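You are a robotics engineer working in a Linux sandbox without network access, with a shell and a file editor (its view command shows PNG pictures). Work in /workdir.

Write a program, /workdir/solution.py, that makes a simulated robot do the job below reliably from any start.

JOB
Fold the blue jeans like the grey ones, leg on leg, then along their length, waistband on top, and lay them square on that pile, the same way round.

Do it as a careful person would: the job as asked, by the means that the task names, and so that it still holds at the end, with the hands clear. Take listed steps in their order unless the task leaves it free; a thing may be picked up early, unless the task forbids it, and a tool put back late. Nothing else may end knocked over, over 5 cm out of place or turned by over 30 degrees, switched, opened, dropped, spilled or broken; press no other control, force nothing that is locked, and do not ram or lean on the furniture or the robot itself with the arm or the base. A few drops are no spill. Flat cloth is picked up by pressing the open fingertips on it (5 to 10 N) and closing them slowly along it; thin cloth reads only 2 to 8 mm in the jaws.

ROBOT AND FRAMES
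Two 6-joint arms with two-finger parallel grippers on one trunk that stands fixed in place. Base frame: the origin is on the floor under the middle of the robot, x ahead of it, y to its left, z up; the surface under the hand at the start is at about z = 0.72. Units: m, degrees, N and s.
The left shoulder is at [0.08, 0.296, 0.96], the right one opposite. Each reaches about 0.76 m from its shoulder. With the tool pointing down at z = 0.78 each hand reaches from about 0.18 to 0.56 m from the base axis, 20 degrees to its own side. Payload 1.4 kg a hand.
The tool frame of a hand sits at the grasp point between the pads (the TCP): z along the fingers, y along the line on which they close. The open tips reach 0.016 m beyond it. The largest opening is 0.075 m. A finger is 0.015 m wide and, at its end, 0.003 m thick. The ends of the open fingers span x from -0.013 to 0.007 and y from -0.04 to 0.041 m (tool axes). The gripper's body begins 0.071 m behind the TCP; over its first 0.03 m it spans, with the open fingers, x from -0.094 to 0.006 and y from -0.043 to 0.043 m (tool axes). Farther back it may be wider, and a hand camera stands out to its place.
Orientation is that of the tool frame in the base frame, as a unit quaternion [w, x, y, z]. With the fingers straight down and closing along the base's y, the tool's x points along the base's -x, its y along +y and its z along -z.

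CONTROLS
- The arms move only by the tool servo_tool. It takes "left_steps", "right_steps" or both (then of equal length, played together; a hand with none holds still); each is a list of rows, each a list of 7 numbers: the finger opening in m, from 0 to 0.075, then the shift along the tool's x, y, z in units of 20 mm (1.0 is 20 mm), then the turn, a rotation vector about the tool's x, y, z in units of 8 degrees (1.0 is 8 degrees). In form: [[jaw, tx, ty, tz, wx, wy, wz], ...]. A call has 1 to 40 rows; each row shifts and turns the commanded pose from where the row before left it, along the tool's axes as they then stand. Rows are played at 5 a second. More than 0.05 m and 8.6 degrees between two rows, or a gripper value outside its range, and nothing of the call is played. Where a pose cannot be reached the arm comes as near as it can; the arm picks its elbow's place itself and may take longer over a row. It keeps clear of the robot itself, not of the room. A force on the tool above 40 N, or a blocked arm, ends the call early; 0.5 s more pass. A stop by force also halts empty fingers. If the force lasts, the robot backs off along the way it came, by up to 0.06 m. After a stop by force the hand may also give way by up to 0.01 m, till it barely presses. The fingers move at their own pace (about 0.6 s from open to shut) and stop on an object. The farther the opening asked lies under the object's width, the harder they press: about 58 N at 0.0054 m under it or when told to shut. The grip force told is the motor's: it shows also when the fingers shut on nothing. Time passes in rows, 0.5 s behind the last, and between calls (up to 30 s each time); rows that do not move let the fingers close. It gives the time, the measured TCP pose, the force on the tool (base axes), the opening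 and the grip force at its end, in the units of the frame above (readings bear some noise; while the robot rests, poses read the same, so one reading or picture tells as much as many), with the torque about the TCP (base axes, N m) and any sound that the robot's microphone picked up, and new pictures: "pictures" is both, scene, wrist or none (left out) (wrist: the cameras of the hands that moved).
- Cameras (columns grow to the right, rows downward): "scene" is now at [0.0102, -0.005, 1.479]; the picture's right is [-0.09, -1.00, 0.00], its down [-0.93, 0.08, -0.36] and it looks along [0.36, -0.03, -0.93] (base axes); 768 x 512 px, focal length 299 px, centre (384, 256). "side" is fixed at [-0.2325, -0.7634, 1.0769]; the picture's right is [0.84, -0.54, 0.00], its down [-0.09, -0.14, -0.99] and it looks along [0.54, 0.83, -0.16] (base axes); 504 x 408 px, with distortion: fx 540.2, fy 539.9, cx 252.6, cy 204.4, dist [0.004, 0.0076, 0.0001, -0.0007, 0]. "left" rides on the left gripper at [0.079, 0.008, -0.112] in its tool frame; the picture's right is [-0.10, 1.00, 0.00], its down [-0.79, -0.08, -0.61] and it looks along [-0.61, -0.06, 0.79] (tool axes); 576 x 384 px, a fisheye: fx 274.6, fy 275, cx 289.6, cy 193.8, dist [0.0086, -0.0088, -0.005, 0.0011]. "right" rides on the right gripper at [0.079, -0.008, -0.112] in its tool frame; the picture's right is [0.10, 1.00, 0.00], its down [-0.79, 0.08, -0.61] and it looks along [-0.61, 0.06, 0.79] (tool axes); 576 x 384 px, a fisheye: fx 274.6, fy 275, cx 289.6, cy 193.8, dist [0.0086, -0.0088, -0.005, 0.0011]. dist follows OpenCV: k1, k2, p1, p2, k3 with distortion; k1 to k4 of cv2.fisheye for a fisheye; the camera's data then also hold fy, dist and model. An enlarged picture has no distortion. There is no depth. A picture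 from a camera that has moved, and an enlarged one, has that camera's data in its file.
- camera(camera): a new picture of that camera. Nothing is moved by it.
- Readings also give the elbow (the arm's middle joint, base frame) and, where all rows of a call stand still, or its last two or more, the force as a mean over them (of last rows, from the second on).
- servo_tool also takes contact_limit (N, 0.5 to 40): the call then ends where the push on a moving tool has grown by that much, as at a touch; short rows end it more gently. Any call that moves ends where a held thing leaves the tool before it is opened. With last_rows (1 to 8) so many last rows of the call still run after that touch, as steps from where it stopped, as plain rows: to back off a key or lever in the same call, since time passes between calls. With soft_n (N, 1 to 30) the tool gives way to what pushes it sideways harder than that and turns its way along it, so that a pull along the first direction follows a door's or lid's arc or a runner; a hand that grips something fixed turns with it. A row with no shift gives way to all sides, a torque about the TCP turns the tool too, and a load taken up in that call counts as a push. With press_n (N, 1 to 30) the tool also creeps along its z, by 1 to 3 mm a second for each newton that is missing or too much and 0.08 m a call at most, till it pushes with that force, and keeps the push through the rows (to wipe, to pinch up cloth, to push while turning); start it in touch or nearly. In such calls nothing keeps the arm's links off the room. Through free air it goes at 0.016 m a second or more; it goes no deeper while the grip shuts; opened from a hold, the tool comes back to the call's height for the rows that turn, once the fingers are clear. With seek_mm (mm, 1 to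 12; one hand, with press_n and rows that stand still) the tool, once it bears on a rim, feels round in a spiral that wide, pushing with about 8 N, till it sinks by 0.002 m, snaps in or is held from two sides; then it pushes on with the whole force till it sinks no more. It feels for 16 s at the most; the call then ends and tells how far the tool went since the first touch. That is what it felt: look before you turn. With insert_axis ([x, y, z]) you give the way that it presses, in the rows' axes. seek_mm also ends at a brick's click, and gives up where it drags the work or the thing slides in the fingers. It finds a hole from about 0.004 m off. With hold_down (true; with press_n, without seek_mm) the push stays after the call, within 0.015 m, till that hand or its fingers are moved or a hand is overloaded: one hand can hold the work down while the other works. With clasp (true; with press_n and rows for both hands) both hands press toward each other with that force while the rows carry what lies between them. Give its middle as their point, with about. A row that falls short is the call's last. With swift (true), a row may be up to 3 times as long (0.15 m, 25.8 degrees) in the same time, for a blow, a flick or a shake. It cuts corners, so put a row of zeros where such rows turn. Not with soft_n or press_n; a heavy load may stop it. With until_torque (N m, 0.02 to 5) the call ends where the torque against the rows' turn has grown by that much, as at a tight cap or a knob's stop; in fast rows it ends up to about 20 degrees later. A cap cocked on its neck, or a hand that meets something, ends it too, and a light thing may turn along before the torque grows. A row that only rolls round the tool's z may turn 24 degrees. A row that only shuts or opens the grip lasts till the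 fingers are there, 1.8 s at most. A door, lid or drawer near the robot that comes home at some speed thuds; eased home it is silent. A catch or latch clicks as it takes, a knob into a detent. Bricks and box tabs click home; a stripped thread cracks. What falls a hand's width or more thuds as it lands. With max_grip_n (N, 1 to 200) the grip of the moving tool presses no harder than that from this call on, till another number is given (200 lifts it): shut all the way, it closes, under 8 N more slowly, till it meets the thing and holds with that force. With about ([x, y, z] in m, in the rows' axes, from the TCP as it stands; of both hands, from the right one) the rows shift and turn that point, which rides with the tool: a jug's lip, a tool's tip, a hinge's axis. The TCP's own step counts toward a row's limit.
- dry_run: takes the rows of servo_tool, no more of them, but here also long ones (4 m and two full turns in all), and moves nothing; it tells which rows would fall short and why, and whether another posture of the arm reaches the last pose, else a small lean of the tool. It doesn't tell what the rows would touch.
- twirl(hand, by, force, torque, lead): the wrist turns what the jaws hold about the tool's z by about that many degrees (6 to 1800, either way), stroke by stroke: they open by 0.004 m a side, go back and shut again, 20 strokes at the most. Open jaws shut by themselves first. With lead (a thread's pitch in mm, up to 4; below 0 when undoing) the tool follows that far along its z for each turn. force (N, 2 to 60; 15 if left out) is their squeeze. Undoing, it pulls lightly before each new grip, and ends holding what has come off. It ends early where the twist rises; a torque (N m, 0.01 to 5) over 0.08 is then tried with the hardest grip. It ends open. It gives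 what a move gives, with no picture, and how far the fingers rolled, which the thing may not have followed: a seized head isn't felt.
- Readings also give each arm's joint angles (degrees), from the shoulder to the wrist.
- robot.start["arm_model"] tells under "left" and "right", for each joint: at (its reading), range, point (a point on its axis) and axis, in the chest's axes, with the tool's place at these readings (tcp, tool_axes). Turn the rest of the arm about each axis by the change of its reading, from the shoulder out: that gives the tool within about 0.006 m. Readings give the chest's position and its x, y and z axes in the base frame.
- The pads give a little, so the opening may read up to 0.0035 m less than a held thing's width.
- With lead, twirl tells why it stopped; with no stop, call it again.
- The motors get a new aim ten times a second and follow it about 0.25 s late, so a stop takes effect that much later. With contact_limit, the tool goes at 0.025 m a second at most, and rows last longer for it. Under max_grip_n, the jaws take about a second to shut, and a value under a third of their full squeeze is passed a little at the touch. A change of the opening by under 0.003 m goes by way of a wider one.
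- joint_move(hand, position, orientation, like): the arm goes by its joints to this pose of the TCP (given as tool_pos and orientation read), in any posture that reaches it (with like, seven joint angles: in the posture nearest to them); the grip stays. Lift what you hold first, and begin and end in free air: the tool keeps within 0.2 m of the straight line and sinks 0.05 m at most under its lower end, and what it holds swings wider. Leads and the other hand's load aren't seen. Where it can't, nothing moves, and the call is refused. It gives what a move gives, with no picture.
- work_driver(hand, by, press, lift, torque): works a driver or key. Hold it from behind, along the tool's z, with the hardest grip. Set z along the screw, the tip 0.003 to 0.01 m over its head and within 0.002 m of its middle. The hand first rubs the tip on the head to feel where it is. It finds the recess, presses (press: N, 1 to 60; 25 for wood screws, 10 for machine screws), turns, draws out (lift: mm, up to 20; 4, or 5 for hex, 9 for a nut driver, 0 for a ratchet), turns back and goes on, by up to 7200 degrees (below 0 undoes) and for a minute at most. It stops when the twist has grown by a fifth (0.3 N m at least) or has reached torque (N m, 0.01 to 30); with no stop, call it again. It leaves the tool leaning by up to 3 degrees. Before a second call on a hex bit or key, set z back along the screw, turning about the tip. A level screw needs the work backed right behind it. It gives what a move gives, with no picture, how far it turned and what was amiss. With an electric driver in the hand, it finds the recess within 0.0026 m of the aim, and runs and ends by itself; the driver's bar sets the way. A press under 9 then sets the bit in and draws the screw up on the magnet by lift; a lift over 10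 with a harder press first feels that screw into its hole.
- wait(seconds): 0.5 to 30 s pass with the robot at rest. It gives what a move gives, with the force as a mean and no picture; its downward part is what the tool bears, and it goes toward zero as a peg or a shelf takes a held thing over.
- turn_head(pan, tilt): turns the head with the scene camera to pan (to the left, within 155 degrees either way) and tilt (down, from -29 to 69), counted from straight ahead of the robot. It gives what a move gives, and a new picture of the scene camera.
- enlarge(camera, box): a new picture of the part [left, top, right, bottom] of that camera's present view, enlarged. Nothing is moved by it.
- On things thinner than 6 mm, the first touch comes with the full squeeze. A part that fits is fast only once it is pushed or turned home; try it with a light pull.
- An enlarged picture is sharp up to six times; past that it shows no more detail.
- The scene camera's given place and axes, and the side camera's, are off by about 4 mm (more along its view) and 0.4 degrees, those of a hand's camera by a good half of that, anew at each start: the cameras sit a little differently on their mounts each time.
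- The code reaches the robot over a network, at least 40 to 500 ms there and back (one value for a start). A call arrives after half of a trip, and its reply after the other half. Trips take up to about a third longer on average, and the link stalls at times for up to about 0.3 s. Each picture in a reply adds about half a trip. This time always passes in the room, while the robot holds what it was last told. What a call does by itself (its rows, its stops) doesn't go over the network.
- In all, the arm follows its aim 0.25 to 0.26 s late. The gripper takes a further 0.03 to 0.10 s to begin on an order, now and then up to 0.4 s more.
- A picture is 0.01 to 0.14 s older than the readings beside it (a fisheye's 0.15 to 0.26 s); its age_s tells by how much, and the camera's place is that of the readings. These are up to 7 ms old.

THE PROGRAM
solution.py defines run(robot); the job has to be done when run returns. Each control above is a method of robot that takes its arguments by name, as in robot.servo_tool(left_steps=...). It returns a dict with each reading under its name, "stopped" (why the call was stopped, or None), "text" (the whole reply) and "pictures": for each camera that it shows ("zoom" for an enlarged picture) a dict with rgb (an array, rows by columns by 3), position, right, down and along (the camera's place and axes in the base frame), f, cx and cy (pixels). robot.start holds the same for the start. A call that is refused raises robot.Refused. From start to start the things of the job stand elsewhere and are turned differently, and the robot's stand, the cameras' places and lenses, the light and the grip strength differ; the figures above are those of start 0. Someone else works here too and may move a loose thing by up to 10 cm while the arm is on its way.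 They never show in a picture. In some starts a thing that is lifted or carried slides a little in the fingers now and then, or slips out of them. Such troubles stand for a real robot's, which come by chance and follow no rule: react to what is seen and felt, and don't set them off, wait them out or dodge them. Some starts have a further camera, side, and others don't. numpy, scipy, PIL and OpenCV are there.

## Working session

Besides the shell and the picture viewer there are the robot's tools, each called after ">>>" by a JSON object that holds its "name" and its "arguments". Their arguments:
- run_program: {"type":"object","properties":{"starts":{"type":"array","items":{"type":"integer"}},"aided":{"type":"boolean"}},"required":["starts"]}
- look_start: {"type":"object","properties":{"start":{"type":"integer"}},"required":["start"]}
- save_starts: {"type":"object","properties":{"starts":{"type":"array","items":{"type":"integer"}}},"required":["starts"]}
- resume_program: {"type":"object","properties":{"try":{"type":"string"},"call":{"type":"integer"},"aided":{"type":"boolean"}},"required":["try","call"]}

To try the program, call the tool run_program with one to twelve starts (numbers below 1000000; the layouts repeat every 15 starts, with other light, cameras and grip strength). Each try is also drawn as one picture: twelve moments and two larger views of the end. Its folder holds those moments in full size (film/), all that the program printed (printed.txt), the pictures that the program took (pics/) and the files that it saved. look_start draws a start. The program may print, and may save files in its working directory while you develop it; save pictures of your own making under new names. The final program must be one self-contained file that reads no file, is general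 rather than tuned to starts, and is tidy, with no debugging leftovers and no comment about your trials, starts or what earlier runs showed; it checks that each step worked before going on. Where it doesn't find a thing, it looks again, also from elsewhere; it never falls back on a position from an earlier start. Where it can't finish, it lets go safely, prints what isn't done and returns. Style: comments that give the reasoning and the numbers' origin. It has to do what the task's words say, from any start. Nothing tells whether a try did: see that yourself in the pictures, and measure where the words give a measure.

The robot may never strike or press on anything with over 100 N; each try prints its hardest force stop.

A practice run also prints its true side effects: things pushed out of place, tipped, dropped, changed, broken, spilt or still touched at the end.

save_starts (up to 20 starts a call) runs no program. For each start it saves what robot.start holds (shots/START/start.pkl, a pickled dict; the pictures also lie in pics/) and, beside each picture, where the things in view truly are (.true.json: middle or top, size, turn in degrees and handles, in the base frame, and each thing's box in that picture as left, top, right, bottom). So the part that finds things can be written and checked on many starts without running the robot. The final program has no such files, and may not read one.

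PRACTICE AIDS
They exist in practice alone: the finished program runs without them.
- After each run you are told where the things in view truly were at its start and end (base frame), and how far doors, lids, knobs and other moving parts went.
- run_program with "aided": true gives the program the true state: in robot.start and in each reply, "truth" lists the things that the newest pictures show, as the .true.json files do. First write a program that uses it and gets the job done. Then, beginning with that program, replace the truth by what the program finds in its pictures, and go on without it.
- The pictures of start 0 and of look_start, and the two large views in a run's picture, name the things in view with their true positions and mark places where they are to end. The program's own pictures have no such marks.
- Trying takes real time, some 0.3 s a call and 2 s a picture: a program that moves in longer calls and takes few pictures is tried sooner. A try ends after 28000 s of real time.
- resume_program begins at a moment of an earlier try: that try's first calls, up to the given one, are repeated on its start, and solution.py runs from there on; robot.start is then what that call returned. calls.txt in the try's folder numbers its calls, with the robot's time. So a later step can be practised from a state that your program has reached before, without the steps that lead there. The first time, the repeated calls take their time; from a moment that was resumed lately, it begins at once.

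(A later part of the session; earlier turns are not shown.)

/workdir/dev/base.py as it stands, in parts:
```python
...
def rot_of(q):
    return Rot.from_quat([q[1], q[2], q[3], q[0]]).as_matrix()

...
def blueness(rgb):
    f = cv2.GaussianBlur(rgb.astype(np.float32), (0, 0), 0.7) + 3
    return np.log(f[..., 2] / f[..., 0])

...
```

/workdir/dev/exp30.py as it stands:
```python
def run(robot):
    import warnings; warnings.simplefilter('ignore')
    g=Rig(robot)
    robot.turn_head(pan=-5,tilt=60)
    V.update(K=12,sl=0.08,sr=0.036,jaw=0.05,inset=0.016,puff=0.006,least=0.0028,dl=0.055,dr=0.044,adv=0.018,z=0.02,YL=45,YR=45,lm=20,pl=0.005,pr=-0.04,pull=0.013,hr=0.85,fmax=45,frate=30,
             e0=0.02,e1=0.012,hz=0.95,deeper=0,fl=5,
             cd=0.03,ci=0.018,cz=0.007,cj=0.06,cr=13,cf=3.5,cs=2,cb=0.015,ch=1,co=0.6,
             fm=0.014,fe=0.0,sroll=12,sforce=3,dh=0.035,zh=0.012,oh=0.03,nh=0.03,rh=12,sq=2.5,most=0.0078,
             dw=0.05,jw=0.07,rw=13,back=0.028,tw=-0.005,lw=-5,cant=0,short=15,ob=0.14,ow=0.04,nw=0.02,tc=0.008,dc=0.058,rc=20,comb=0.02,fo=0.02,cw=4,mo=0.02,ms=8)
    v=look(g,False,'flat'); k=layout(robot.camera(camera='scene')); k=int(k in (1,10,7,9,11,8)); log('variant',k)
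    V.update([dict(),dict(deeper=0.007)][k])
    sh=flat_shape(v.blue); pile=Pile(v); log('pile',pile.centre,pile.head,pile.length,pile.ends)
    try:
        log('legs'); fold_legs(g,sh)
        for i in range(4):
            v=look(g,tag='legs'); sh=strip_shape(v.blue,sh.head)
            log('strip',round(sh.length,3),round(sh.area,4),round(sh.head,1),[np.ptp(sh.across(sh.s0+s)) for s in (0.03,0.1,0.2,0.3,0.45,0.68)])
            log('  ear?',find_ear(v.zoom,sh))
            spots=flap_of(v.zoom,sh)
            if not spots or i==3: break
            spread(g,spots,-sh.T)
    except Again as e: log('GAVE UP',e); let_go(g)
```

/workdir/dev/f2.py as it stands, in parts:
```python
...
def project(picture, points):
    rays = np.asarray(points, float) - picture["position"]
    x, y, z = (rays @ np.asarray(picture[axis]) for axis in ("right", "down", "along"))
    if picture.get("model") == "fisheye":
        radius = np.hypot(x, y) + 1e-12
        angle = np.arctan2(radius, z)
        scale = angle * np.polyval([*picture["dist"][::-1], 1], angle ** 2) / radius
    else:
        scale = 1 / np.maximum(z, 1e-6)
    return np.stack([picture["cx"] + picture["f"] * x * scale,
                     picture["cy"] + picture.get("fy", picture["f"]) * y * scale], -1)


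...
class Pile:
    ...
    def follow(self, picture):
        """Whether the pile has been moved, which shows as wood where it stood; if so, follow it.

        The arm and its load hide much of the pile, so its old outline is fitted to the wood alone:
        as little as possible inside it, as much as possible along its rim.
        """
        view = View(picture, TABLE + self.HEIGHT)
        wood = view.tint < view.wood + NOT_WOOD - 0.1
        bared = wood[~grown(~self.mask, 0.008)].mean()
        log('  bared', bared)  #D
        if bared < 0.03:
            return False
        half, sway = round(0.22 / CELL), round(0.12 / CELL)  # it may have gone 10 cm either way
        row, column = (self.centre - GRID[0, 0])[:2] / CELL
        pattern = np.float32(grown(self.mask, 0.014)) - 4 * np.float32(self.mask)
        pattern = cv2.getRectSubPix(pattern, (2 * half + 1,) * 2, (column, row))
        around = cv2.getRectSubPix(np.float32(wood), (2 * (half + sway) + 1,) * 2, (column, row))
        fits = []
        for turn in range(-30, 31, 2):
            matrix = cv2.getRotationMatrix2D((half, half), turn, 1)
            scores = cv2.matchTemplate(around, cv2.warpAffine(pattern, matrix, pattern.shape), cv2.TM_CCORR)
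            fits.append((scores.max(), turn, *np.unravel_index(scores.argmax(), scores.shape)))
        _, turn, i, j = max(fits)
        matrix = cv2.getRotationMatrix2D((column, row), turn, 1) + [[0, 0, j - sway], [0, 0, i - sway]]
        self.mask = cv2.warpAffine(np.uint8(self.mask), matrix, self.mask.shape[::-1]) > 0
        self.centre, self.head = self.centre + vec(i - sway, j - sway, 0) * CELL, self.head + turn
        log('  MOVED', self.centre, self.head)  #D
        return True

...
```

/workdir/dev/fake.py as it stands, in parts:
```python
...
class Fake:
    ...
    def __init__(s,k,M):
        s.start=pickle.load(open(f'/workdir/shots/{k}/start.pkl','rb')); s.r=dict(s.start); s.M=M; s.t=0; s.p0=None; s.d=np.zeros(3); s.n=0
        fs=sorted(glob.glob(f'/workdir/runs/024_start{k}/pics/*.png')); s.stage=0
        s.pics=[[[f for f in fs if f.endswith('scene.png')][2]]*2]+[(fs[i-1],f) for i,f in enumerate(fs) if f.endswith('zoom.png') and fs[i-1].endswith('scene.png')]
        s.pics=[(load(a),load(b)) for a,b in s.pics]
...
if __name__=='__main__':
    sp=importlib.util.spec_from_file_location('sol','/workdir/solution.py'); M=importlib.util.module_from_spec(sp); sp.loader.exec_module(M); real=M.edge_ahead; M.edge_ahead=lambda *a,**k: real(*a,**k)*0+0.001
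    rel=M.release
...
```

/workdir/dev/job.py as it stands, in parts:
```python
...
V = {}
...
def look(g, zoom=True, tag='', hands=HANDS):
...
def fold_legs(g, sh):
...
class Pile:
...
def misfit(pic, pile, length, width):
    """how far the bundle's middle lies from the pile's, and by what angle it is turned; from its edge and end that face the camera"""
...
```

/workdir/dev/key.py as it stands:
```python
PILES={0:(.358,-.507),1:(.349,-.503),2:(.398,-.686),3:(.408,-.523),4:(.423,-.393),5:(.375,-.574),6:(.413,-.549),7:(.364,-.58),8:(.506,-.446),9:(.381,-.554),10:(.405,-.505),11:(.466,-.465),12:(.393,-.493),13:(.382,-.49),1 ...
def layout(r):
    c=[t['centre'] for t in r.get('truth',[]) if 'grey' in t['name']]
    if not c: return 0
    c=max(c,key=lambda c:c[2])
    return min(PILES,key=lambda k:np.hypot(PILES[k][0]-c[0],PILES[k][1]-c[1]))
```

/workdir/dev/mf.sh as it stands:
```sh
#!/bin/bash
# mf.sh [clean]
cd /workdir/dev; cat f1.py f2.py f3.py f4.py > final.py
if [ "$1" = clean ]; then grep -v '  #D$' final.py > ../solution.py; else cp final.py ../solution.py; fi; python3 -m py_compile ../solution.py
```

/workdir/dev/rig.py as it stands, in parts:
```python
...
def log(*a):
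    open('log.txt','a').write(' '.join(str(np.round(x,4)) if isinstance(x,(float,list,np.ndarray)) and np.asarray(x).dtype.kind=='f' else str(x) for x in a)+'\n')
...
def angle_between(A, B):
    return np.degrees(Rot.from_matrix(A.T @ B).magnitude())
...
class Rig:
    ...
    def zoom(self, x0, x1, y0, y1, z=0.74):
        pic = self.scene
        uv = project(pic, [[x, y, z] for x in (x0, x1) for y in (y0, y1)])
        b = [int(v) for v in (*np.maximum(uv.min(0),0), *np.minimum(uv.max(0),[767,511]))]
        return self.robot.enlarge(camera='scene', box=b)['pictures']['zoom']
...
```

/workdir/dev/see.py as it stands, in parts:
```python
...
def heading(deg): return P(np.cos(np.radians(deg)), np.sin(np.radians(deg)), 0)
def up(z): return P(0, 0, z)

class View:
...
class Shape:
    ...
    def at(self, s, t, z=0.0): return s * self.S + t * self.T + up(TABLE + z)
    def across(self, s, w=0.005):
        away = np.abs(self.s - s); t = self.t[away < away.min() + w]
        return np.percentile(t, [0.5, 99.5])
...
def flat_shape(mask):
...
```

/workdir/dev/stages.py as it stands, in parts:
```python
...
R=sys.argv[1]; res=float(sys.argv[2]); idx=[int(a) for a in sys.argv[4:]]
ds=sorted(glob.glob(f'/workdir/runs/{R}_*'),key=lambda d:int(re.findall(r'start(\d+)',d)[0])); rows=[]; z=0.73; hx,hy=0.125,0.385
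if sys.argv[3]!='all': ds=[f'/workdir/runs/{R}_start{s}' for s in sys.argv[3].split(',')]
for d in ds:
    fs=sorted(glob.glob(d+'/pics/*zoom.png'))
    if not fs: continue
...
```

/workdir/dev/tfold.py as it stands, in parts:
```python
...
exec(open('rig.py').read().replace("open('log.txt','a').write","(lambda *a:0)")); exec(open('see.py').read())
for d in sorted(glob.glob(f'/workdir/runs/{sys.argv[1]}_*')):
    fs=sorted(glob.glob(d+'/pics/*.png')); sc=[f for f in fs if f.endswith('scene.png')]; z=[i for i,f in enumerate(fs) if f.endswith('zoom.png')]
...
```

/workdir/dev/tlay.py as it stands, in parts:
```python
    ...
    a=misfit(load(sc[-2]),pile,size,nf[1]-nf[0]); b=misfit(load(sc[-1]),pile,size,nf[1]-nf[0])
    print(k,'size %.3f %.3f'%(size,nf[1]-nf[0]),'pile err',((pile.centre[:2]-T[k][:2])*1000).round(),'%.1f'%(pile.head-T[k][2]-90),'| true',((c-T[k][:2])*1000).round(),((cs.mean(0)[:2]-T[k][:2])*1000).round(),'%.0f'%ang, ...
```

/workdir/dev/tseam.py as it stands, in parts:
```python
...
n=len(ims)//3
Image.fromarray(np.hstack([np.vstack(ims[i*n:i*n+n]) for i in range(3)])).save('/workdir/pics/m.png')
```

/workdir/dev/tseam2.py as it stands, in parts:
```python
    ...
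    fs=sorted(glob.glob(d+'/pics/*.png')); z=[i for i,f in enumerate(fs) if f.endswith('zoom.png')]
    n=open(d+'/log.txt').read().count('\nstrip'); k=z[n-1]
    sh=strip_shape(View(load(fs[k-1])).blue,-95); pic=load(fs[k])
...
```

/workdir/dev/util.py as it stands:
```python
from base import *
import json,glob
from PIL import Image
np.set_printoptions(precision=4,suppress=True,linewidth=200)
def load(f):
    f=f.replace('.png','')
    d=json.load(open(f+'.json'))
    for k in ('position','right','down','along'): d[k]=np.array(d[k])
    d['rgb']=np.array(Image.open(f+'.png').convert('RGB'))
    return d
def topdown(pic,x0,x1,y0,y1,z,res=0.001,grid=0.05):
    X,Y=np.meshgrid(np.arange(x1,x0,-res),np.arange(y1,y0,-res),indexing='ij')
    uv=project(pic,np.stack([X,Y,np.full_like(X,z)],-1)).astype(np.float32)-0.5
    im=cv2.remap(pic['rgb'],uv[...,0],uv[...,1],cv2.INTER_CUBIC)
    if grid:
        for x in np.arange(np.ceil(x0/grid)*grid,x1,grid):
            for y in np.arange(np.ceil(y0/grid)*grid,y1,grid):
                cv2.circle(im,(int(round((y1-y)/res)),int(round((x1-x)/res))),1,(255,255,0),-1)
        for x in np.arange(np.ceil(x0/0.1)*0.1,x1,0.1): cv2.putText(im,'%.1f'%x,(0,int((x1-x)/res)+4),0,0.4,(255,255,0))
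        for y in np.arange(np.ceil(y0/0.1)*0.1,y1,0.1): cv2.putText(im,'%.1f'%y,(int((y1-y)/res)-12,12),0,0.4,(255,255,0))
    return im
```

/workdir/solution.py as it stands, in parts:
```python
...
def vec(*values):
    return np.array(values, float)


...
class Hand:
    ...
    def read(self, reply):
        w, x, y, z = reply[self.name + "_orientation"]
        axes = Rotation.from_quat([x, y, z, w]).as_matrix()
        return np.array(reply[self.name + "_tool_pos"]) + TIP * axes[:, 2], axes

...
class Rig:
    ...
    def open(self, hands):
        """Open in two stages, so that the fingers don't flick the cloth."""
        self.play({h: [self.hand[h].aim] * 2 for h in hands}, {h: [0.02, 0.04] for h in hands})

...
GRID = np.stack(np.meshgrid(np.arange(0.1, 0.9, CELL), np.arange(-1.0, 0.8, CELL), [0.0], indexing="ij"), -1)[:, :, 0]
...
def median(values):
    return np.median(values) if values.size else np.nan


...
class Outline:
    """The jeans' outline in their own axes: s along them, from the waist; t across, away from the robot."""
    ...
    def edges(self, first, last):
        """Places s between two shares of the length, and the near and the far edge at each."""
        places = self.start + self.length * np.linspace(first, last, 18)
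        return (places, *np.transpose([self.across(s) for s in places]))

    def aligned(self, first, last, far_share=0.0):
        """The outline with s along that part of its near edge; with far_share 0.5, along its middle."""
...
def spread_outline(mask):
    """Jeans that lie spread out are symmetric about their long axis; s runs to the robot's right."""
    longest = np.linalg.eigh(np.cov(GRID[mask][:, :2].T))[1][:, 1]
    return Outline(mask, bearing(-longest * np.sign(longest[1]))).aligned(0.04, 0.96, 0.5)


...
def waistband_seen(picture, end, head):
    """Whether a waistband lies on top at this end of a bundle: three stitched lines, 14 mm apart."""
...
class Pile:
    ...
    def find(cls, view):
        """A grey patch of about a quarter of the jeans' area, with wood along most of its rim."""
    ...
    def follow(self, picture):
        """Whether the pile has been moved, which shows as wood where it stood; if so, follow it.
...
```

```bash
cd /workdir/dev; cat base.py rig.py see.py job.py key.py exp30.py | sed 's/dl=0.055,dr=0.044/dl=0.05,dr=0.038/' > /tmp/old.py; cat > regress.py <<'E'
import importlib.util,sys
from util import *
from fake import Fake
def mod(p):
    sp=importlib.util.spec_from_file_location('m',p); M=importlib.util.module_from_spec(sp); sp.loader.exec_module(M); return M
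O,N=mod('/tmp/old.py'),mod('/workdir/solution.py')
O.edge_ahead=lambda *a,**k:0.001; N.edge_error=lambda *a,**k:0.001
O.V.update(K=12,sl=0.08,sr=0.036,jaw=0.05,inset=0.016,puff=0.006,least=0.0028,dl=0.05,dr=0.038,adv=0.018,z=0.02,YL=45,YR=45,lm=20,pl=0.005,pr=-0.04,pull=0.013,hr=0.85,fmax=45,frate=30,e0=0.02,e1=0.012,hz=0.95,deeper=0,fl=5)
class Rec(Fake):
    def servo_tool(s,left_steps=None,right_steps=None,**kw):
        r=super().servo_tool(left_steps,right_steps,**kw); s.log.append((len(left_steps or right_steps),np.r_[r['left_tool_pos'],r['right_tool_pos']],rot_of(r['left_orientation']),rot_of(r['right_orientation']))); return r
for k in (0,8):
    a,b=Rec(k,O),Rec(k,N); a.log=[]; b.log=[]
    g=O.Rig(a); v=O.look(g,False); O.fold_legs(g,O.flat_shape(v.blue))
    g=N.Rig(b); v=N.look(g); N.fold_legs(g,N.spread_outline(v.blue))
    print(len(a.log),len(b.log))
    for x,y in zip(a.log,b.log): print(x[0],y[0],((x[1]-y[1])*1000).round(1),round(O.angle_between(x[2],y[2]),1),round(O.angle_between(x[3],y[3]),1))
E
python3 regress.py; cat > tfinal.py <<'E'
import importlib.util,sys,re,copy
from util import *
sp=importlib.util.spec_from_file_location('m','/workdir/solution.py'); M=importlib.util.module_from_spec(sp); sp.loader.exec_module(M)
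out=[]; M.log=lambda *a: out.append(a)
rng=np.random.default_rng(0)
for d in sorted(glob.glob('/workdir/runs/032_*')):
    fs=sorted(glob.glob(d+'/pics/*.png')); z=[i for i,f in enumerate(fs) if f.endswith('zoom.png')]
    v=M.View(load(fs[z[-2]-1])); pile=M.Pile.find(v); b=M.Outline(v.blue,-95).aligned(0.15,0.85)
    out.clear(); M.waistband_seen(load(fs[z[-2]]),b.at(b.end,b.across(b.end-0.05).mean(),0.025),b.head); s1=out[-1][1]
    off,skew=pile.misfit(load(fs[z[-1]-1]),b.length,np.median(np.ptp(b.edges(0.15,0.6)[1:],axis=0)))
    M.waistband_seen(load(fs[z[-1]]),pile.centre+off+M.heading(pile.head+skew)*b.length/2+M.up(0.72+0.079),pile.head+skew); s2=out[-1][1]
    calls=open(d+'/calls.txt').read()
    sc=[f for f in fs[z[-2]:] if f.endswith('scene.png')]
    n=open(d+'/log.txt').read().count('misfit'); over=load(sc[-2-n])
    res=[]
    for sh,tn in (((0,0),0),((0.03,0),0),((-0.05,0.06),10),((0.0,-0.09),-15),((0.08,0.03),0)):
        p=copy.deepcopy(pile); r,c=(p.centre-M.GRID[0,0])[:2]/M.CELL
        m=cv2.getRotationMatrix2D((c,r),tn,1)+[[0,0,sh[1]/M.CELL],[0,0,sh[0]/M.CELL]]
        p.mask=cv2.warpAffine(np.uint8(p.mask),m,p.mask.shape[::-1])>0; p.centre=p.centre+M.vec(*sh,0); p.head+=tn
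        out.clear(); p.follow(over); res.append('%.2f:%3d,%3d,%3d'%(out[0][1],*((p.centre-pile.centre)[:2]*1000),p.head-pile.head))
    print(d[-3:],'%.3f %.3f'%(b.length,np.ptp(b.t)),(s1*1000).round(),(s2*1000).round(),(off[:2]*1000).round(),round(skew),' | '.join(res))
E
python3 tfinal.py
```

```text
12 12
19 19 [ 0. -0. -0. -0. -0.  0.] 0.0 0.0
8 8 [ 2.4  1.3 -0.5  2.4 -1.3 -0.5] 0.6 0.6
11 11 [ 0.  0. -0.  0.  0. -0.] 0.0 0.0
7 7 [0. 0. 0. 0. 0. 0.] 0.0 0.0
11 11 [-0.  0. -0.  0.  0.  0.] 0.0 0.0
4 5 [ 0.  0.  0. -0.  0. -0.] 0.0 0.0
8 8 [-0.  -0.   0.  -0.2 -0.  -0.3] 0.0 0.0
17 17 [-0.  -0.   0.  -0.  -0.1  0. ] 0.0 0.0
8 8 [-0.  -0.1  0.   0.  -0.1  0. ] 0.0 0.0
4 4 [-0.  -0.  -0.   0.  -0.1  0. ] 0.0 0.0
2 2 [-0.  -0.   0.  -0.  -0.1 -0. ] 0.0 0.0
7 7 [-0.  -0.   0.  -0.  -0.1  0. ] 0.0 0.0
12 12
19 19 [-0.  0.  0. -0. -0.  0.] 0.0 0.0
8 8 [ 2.4  1.3 -0.6  2.4 -1.3 -0.6] 0.7 0.7
13 13 [ 0.  0. -0.  0. -0. -0.] 0.0 0.0
7 7 [0.  0.  0.  2.4 0.2 2.2] 0.0 0.4
11 11 [-0.   0.  -0.   2.1  0.2  1.9] 0.0 0.3
5 5 [0.1 0.  0.1 1.2 0.1 1.4] 0.0 0.2
8 8 [ 0.  -0.  -0.   2.4  0.2 -0.2] 0.0 0.0
19 19 [ 0.  -0.1 -0.   2.6  0.1 -0.2] 0.0 1.1
8 8 [ 0.  -0.1 -0.   2.6  0.  -0.2] 0.0 1.2
4 4 [ 0.  -0.1 -0.   2.6 -0.   0. ] 0.0 1.2
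2 2 [ 0.  -0.1 -0.   2.7  0.1 -0. ] 0.0 1.2
7 7 [ 0.  -0.1 -0.   2.6  0.1 -0. ] 0.0 1.2
180 0.264 0.193 [26. 43. 84.] [45. 73. 77.] [-4.  8.] 7 0.00:  0,  0,  0 | 0.08:  0,  0,  0 | 0.33:  0,  0,  0 | 0.21:  0,  0, -1 | 0.37:  0,  0,  0
182 0.264 0.215 [ 4.  5. 10.] [73. 96. 37.] [-16.   3.] -6 0.00:  0,  0,  0 | 0.07:  0,  0,  0 | 0.27:  0,  0,  0 | 0.13:  0,  0,  1 | 0.36:  0,  0,  0
183 0.305 0.191 [2. 4. 7.] [0. 1. 3.] [16.  7.] 13 0.00:  0,  0,  0 | 0.08:  0,  0,  0 | 0.30:  0,  0,  0 | 0.11:  0,  0, -1 | 0.37:  0,  0,  0
184 0.262 0.195 [35. 29. 28.] [ 88.  97. 116.] [-2. 17.] 5 0.00:  0,  0,  0 | 0.08:  2,  0,  0 | 0.34:  2,  0,  0 | 0.03:  0,  0, -1 | 0.40:  2,  0,  0
185 0.270 0.202 [10. 39. 28.] [76. 93. 83.] [-2. 14.] 5 0.00:  0,  0,  0 | 0.08:  2,  0,  0 | 0.32:  2,  0,  0 | 0.07:  0,  0, -1 | 0.42:  2,  0,  0
186 0.274 0.208 [ 17. 114.  57.] [102.  73. 123.] [7. 8.] 4 0.00:  0,  0,  0 | 0.08:  0,  0,  0 | 0.31:  0,  0,  0 | 0.16:  0,  0, -1 | 0.35:  0,  0,  0
187 0.268 0.188 [96. 82. 29.] [90. 76. 87.] [ 1. 12.] 7 0.00:  0,  0,  0 | 0.08:  0,  0,  0 | 0.36:  0,  0,  0 | 0.07:  0,  0, -1 | 0.39:  0,  0,  0
188 0.259 0.192 [ 3. 22. 55.] [ 3. 76. 66.] [-1.  3.] -1 0.00:  0,  0,  0 | 0.06:  0,  0,  0 | 0.37:  0,  0,  0 | 0.01:  0,-89,-15 | 0.40:  0,  0,  0
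189 0.248 0.210 [109. 158.  34.] [90. 75. 68.] [2. 3.] -2 0.00:  0,  0,  0 | 0.08:  0,  0,  0 | 0.37:  0,  0,  0 | 0.07:  0,  0,  1 | 0.37:  0,  0,  0
190 0.269 0.197 [14. 73. 41.] [110. 105. 100.] [-2. 10.] 3 0.00:  0,  0,  0 | 0.08: -2,  2,  0 | 0.35:  0,  0,  0 | 0.04:  0,  0, -1 | 0.41: -2,  2,  0
191 0.265 0.218 [ 2. 74. 40.] [83. 73. 25.] [-0. 17.] 9 0.00:  0,  0,  0 | 0.04: -2,  2,  0 | 0.33: -2,  2,  0 | 0.03: -2,  2,  1 | 0.38: -2,  2,  0
194 0.267 0.176 [ 20. 111.  65.] [ 8. 65. 77.] [-9. -1.] -4 0.00:  0,  0,  0 | 0.08:  2,  0,  0 | 0.31:  2,  0,  0 | 0.17:  2,  0,  1 | 0.37:  2,  0,  0
```

```bash
cd /workdir/dev; sed -i 's/if bared < 0.03:/if bared < 0.005:/' f2.py; ./mf.sh; cat > bun.py <<'E'
# bun.py run : the last-but-one zoom (bundle on the table) of each start
from util import *
import sys,re
ims=[]; res=0.0011
for d in sorted(glob.glob(f'/workdir/runs/{sys.argv[1]}_*'),key=lambda d:int(re.findall(r'start(\d+)',d)[0])):
    k=int(re.findall(r'start(\d+)',d)[0]); p=load(sorted(glob.glob(d+'/pics/*zoom.png'))[int(sys.argv[2]) if len(sys.argv)>2 else -2]); z=0.745
    b=blueness(p['rgb']); w=np.median(b[b<-0.45]); v,u=np.nonzero(cv2.erode((b>w+0.87).astype(np.uint8),np.ones((7,7))))
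    r=p['along']+np.outer((u-p['cx'])/p['f'],p['right'])+np.outer((v-p['cy'])/p['f'],p['down'])
    q=p['position']+r*((z-p['position'][2])/r[:,2:]); c=np.percentile(q,[0.5,99.5],axis=0).mean(0)
    a=topdown(p,c[0]-0.15,c[0]+0.15,c[1]-0.19,c[1]+0.19,z,res,grid=0)[:270,:344]
    a=np.clip(a*(125/np.median(a[a>0])),0,255).astype(np.uint8)
    cv2.putText(a,str(k),(4,22),0,0.7,(255,255,255),2); ims.append(np.pad(a,((0,2),(0,2),(0,0))))
while len(ims)%4: ims.append(ims[0]*0)
Image.fromarray(np.vstack([np.hstack(ims[i:i+4]) for i in range(0,len(ims),4)])).save('/workdir/pics/m.png')
E
python3 bun.py 032
```

```text
(no output)
```

View /workdir/pics/m.png

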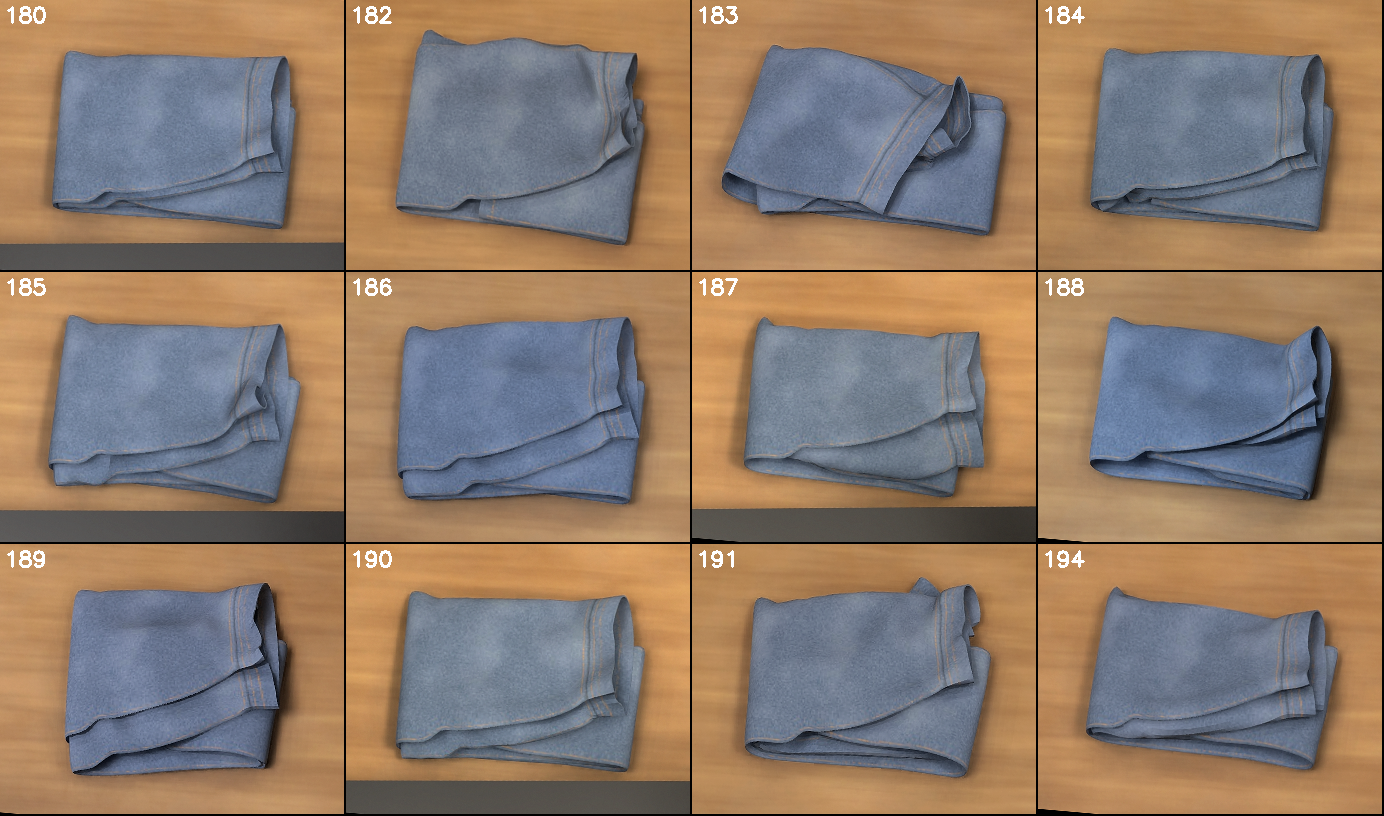

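>>> {"name": "run_program", "arguments": {"starts": [240,241,242,243,244,245,246,247,248,251,253,254], "aided": true}}

```text
start 240: the program ran to its end; ended at 161 s after 66 calls; force stops 0; side effects: none; picture: runs/037_start240/film.png
truly, at the start (base frame, m): blue jeans middle [0.417, 0.023, 0.724]
truly, at the end (base frame, m): blue jeans middle [0.363, -0.517, 0.788]; folded grey jeans middle [0.358, -0.507, 0.76], turned -88.0 degrees; folded grey jeans middle [0.366, -0.505, 0.733], turned -91.0 degrees; gold baseball topper middle [0.191, -0.952, 0.763], turned 45.0 degrees
Done: the jeans lie on the pile, 16 mm and 0 degrees off it.

start 241: the program ran to its end; ended at 187 s after 68 calls; force stops 0; side effects: none; picture: runs/037_start241/film.png
truly, at the start (base frame, m): blue jeans middle [0.417, 0.023, 0.724]
truly, at the end (base frame, m): blue jeans middle [0.354, -0.499, 0.792]; folded grey jeans middle [0.349, -0.503, 0.76], turned -76.0 degrees; folded grey jeans middle [0.357, -0.5, 0.733], turned -79.0 degrees; gold baseball topper middle [0.191, -0.952, 0.763], turned 45.0 degrees
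Done: the jeans lie on the pile, 9 mm and 6 degrees off it.

start 242: the program ran to its end; ended at 254 s after 106 calls; force stops 0; side effects: none; picture: runs/037_start242/film.png
truly, at the start (base frame, m): blue jeans middle [0.452, -0.154, 0.724]
truly, at the end (base frame, m): blue jeans middle [0.387, -0.676, 0.79]; folded grey jeans middle [0.399, -0.686, 0.76], turned -96.0 degrees; folded grey jeans middle [0.406, -0.686, 0.733], turned -98.0 degrees
Done: the jeans lie on the pile, 19 mm and 11 degrees off it.

start 243: the program ran to its end; ended at 176 s after 76 calls; force stops 0; side effects: none; picture: runs/037_start243/film.png
truly, at the start (base frame, m): blue jeans middle [0.487, 0.023, 0.724]; folded grey jeans middle [0.408, -0.523, 0.76], turned -92.0 degrees; folded grey jeans middle [0.416, -0.522, 0.733], turned -95.0 degrees
truly, at the end (base frame, m): blue jeans middle [0.417, -0.522, 0.788]; folded grey jeans middle [0.409, -0.523, 0.76], turned -92.0 degrees; folded grey jeans middle [0.417, -0.522, 0.733], turned -95.0 degrees
Done: the jeans lie on the pile, 3 mm and 7 degrees off it.

start 244: the program ran to its end; ended at 195 s after 83 calls; force stops 0; side effects: none; picture: runs/037_start244/film.png
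truly, at the start (base frame, m): blue jeans middle [0.452, 0.129, 0.724]; folded grey jeans middle [0.423, -0.394, 0.76], turned -100.0 degrees
truly, at the end (base frame, m): blue jeans middle [0.42, -0.388, 0.792]; gold baseball topper middle [0.226, -0.846, 0.763], turned 45.0 degrees; gold acorn nut middle [0.322, -0.842, 0.74], turned 45.0 degrees; folded grey jeans middle [0.424, -0.394, 0.76], turned -100.0 degrees
Done: the jeans lie on the pile, 3 mm and 4 degrees off it.

start 245: the program ran to its end; ended at 280 s after 100 calls; force stops 1, the hardest at 40 N; side effects: none; picture: runs/037_start245/film.png
truly, at the start (base frame, m): blue jeans middle [0.417, -0.048, 0.724]
truly, at the end (base frame, m): blue jeans middle [0.398, -0.571, 0.788]; folded grey jeans middle [0.377, -0.574, 0.76], turned -112.0 degrees; folded grey jeans middle [0.384, -0.576, 0.733], turned -115.0 degrees
Done: the jeans lie on the pile, 3 mm and 4 degrees off it.

start 246: the program ran to its end; ended at 211 s after 79 calls; force stops 0; side effects: none; picture: runs/037_start246/film.png
truly, at the start (base frame, m): blue jeans middle [0.452, -0.012, 0.724]; folded grey jeans middle [0.413, -0.549, 0.76], turned -87.0 degrees; folded grey jeans middle [0.421, -0.548, 0.733], turned -89.0 degrees
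truly, at the end (base frame, m): blue jeans middle [0.414, -0.541, 0.788]; folded grey jeans middle [0.414, -0.549, 0.76], turned -87.0 degrees; folded grey jeans middle [0.422, -0.548, 0.733], turned -89.0 degrees
Done: the jeans lie on the pile, 6 mm and 4 degrees off it.

start 247: the program ran to its end; ended at 162 s after 70 calls; force stops 0; side effects: none; picture: runs/037_start247/film.png
truly, at the start (base frame, m): blue jeans middle [0.417, -0.048, 0.724]
truly, at the end (base frame, m): blue jeans middle [0.351, -0.567, 0.793]; folded grey jeans middle [0.364, -0.58, 0.76], turned -100.0 degrees; folded grey jeans middle [0.372, -0.581, 0.733], turned -103.0 degrees
Done: the jeans lie on the pile, 17 mm and 1 degrees off it.

start 248: the program ran to its end; ended at 177 s after 76 calls; force stops 0; side effects: none; picture: runs/037_start248/film.png
truly, at the start (base frame, m): blue jeans middle [0.523, 0.059, 0.724]
truly, at the end (base frame, m): blue jeans middle [0.52, -0.449, 0.789]; gold baseball topper middle [0.297, -0.917, 0.763], turned 45.0 degrees
Done: the jeans lie on the pile, 2 mm and 1 degrees off it.

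start 251: the program ran to its end; ended at 213 s after 95 calls; force stops 0; side effects: none; picture: runs/037_start251/film.png
truly, at the start (base frame, m): blue jeans middle [0.487, 0.023, 0.724]
truly, at the end (base frame, m): blue jeans middle [0.457, -0.467, 0.787]; folded grey jeans middle [0.467, -0.465, 0.76], turned -111.0 degrees
Done: the jeans lie on the pile, 3 mm and 7 degrees off it.

start 253: the program ran to its end; ended at 181 s after 80 calls; force stops 1, the hardest at 40 N; side effects: none; picture: runs/037_start253/film.png
truly, at the start (base frame, m): blue jeans middle [0.417, 0.023, 0.724]
truly, at the end (base frame, m): blue jeans middle [0.383, -0.467, 0.792]; folded grey jeans middle [0.382, -0.49, 0.76], turned -81.0 degrees; folded grey jeans middle [0.39, -0.488, 0.733], turned -83.0 degrees
Done: the jeans lie on the pile, 2 mm and 4 degrees off it.

start 254: the program ran to its end; ended at 153 s after 61 calls; force stops 0; side effects: none; picture: runs/037_start254/film.png
truly, at the start (base frame, m): blue jeans middle [0.452, -0.083, 0.724]
truly, at the end (base frame, m): blue jeans middle [0.393, -0.624, 0.791]; folded grey jeans middle [0.394, -0.619, 0.76], turned -93.0 degrees; folded grey jeans middle [0.402, -0.618, 0.733], turned -95.0 degrees
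Done: the jeans lie on the pile, 15 mm and 2 degrees off it.
```

```bash
cd /workdir/dev; cat > lg.sh <<'E'
for d in ../runs/$1_*; do echo -n "== ${d##*start} "; grep -E "MISS|  w |strip|seam|bundle|band|misfit|final|GAVE|AGAIN|TEXT|MOVED|pull|flip" $d/log.txt | sed -E "s/\[\[.*//; s/ t [0-9.]+$//; s/'//g; s/^strip ([0-9.]+ [0-9.]+).*/strip \1/; s/near far .* flip/flip/; s/ hang.*//; s/ +/ /g; s/ 0\. \]/]/; s/left/L/; s/right/R/; s/seam [0-9.]+: //; s/ mm, /:/" | tr '\n' ';'; echo; done
E
bash lg.sh 037; python3 fin.py 037; cp ../pics/m.png ../pics/m1.png; python3 bun.py 037
```

```text
== 240  w [L, R] [0.0032 0.0042];strip 0.7208 0.11; 5:17; 11:33; 6:30; w [L] [0.0038]; MISS [L]; w [L] [0.0048]; w [R] [0.0036]; pull 0.075 ;bundle 0.2613 0.0479 0.1893 -93.9088; band [0.0181 0.0347 0.0213]; w [R] [0.0145]; flip 180; misfit [-0.0064 -0.0179] -1.0212;final [-0.004 -0.0151] 0.2046; band [0.0499 0.0933 0.0744];
== 241  w [L, R] [0.0021 0.0036]; MISS [L]; w [L] [0.005];strip 0.7236 0.1159; 74:1; 104:1; 6:70; w [L] [0.0053]; w [R] [0.0049]; pull 0.075 ;bundle 0.2816 0.0513 0.1979 -90.4947; band [0.0954 0.0732 0.0599]; w [R] [0.0145]; flip 180; misfit [ 0.0128 -0.0088] -5.6455;final [ 0.0024 -0.0084] -5.6194; band [0.0811 0.0755 0.0601];
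== 242  w [L, R] [0.0067 0.0052];strip 0.7202 0.1144; 53:93; 50:30; 25:109;strip 0.7209 0.1142; 54:94; 50:32; 24:104;strip 0.722 0.114; 54:87; 53:30; 25:112;strip 0.7226 0.1138; w [L] [0.0047]; w [R] [0.002]; MISS [R]; w [R] [0.0024]; MISS [R]; w [R] [0.0024]; MISS [R]; w [R] [0.0041]; pull 0.275 ;bundle 0.2679 0.0498 0.1957 -91.7032; band [0.0071 0.0238 0.0444]; w [R] [0.0139]; flip 180; misfit [ 0.0323 -0.009] -7.6885; misfit [-0.0104 0.001] -3.5711;final [-0.0174 -0.0075] -11.4242; band [0. 0.0524 0.065 ];
== 243  w [L, R] [0.0057 0.0078];strip 0.7103 0.1087; 23:88; 29:51; 20:140; w [L] [0.0061]; w [R] [0.0028]; MISS [R]; w [R] [0.0045]; pull 0.125 ;bundle 0.2675 0.0486 0.191 -93.2667; band [0.0248 0.0099 0.0361]; w [R] [0.014]; flip 0; misfit [-0.0182 0.0155] -5.4485; misfit [ 0.0029 -0.0005] -4.8517;final [ 0.0028 -0.0014] -6.8089; band [0.0709 0.0923 0.0909];
== 244  w [L, R] [0.0024 0.0069]; MISS [L]; w [L] [0.0026]; MISS [L]; w [L] [0.0057];strip 0.7166 0.1051; 51:75; 107:18; 28:88;strip 0.7204 0.105; 40:97; 112:24; 26:83; w [L] [0.0085]; w [R] [0.0025]; MISS [R]; w [R] [0.0041]; pull 0.000 ;bundle 0.2672 0.0457 0.1919 -94.1624; band [0.0198 0.0349 0.0133]; w [R] [0.0128]; flip 0; misfit [-0.002 -0.0024] 4.3384;final [-0.0032 -0.0013] 3.5377; band [0.0154 0.0945 0.1063];
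== 245  w [L, R] [0.002 0.0035]; MISS [L]; w [L] [0.0044];strip 0.7182 0.115; 46:95; 46:24; 24:138;strip 0.7192 0.1151; 47:95; 48:28; 24:133;strip 0.7192 0.1151; 47:97; 46:34; 24:135;strip 0.7202 0.1151; w [L] [0.0038]; MISS [L]; w [L] [0.0061]; TEXT [stopped in row 3 (R hand): the force on the tool passed its limit at 40 N (the readings are from after the stop); the commanded pose is now the measured one]; w [R] [0.0018]; MISS [R]; w [R] [0.0031]; pull 0.025 ;bundle 0.2791 0.0521 0.1997 -98.5873; band [0.0079 0.0075 0.0249]; w [R] [0.0129]; flip 0; misfit [-0.0347 0.0074] -12.3743; misfit [-0.0223 -0.0006] -12.3992; misfit [-0.0129 -0.0063] -11.9354;final [ 0.0029 -0.0019] 3.5972; band [0. 0.0008 0.0053];
== 246  w [L, R] [0.0036 0.0027]; MISS [R]; w [R] [0.0059];strip 0.7162 0.107; 11:75; 7:27; 12:135; w [L] [0.006]; w [R] [0.0025]; MISS [R]; w [R] [0.0061]; pull 0.150 ;bundle 0.2694 0.048 0.1878 -94.1261; band [0.0335 0.0237 0.0811]; w [R] [0.0132]; flip 180; misfit [-0.0063 -0.0027] -4.6822;final [-0.0056 -0.0008] -4.4406; band [0.0517 0.0929 0.0893];
== 247  w [L, R] [0.0016 0.0057]; MISS [L]; w [L] [0.002]; MISS [L]; w [L] [0.0052];strip 0.7136 0.1062; 106:11; 77:3; 16:74; w [L] [0.0059]; w [R] [0.0068]; pull 0.000 ;bundle 0.2624 0.0412 0.1751 -93.8295; band [0.0235 0.0984 0.0102]; w [R] [0.0145]; flip 0; misfit [-0.0043 0.0175] 2.3276;final [-0.0044 0.0161] -1.0893; band [0.072 0.0798 0.0447];
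== 248  w [L, R] [0.0021 0.0077]; MISS [L]; w [L] [0.005];strip 0.7236 0.1092; 13:76; 91:1; 8:56; w [L] [0.0065]; w [R] [0.0049]; pull 0.000 ;bundle 0.2651 0.0463 0.1829 -96.0208; band [0.0681 0.0461 0.0456]; w [R] [0.0128]; flip 0; misfit [-0.0241 -0.0014] -1.0817; misfit [-0.0084 -0.0014] -1.7259;final [-0.0001 -0.0016] -1.0756; band [0.0486 0.0897 0.1135];
== 251  w [L, R] [0.0027 0.0043]; MISS [L]; w [L] [0.0043];strip 0.7068 0.1014; 114:84; 93:53; 48:112;strip 0.7031 0.1031; 135:77; 93:70; 3:20;strip 0.7018 0.1153; 117:5; 114:3; 2:4; w [L] [0.0044]; w [R] [0.0029]; MISS [R]; w [R] [0.0024]; MISS [R]; w [R] [0.0038]; pull 0.000 ;bundle 0.2501 0.0517 0.2322 -87.8246; band [0.0055 0.1155 0.0661]; w [R] [0.0141]; flip 0; misfit [-0.0065 0.0022] 6.9406;final [-0.0029 0.0003] 7.0709; band [0.0022 0.0775 0.0764];
== 253  w [L, R] [0.0028 0.0021]; MISS [R]; w [R] [0.0042];strip 0.7159 0.1091; 19:82; 23:54; 18:116; w [L] [0.006]; w [R] [0.0024]; MISS [R]; w [R] [0.0036]; pull 0.075 ;bundle 0.2801 0.048 0.1807 -92.7769; band [0.0561 0.0638 0.0752]; TEXT [stopped in row 2 (R hand): the force on the tool passed its limit at 40 N (the readings are from after the stop); the commanded pose is now the measured one]; w [R] [0.0134]; flip 180; misfit [-0.0085 -0.0026] -10.7364; misfit [-0.0007 -0.0007] -5.4539;final [0.0001 0.0024] -4.0461; band [0.0377 0.0983 0.0853];
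== 254  w [L, R] [0.0032 0.0031];strip 0.7179 0.1168; 3:4; 110:2; 4:26; w [L] [0.0048]; w [R] [0.0031]; pull 0.250 ;bundle 0.2727 0.0529 0.2098 -88.5015; band [0.0272 0.1087 0.0111]; w [R] [0.013]; flip 180; misfit [-0. -0.0158] -1.6952;final [ 0.0049 -0.0144] 1.509; band [0.0254 0.1119 0.085 ];
```

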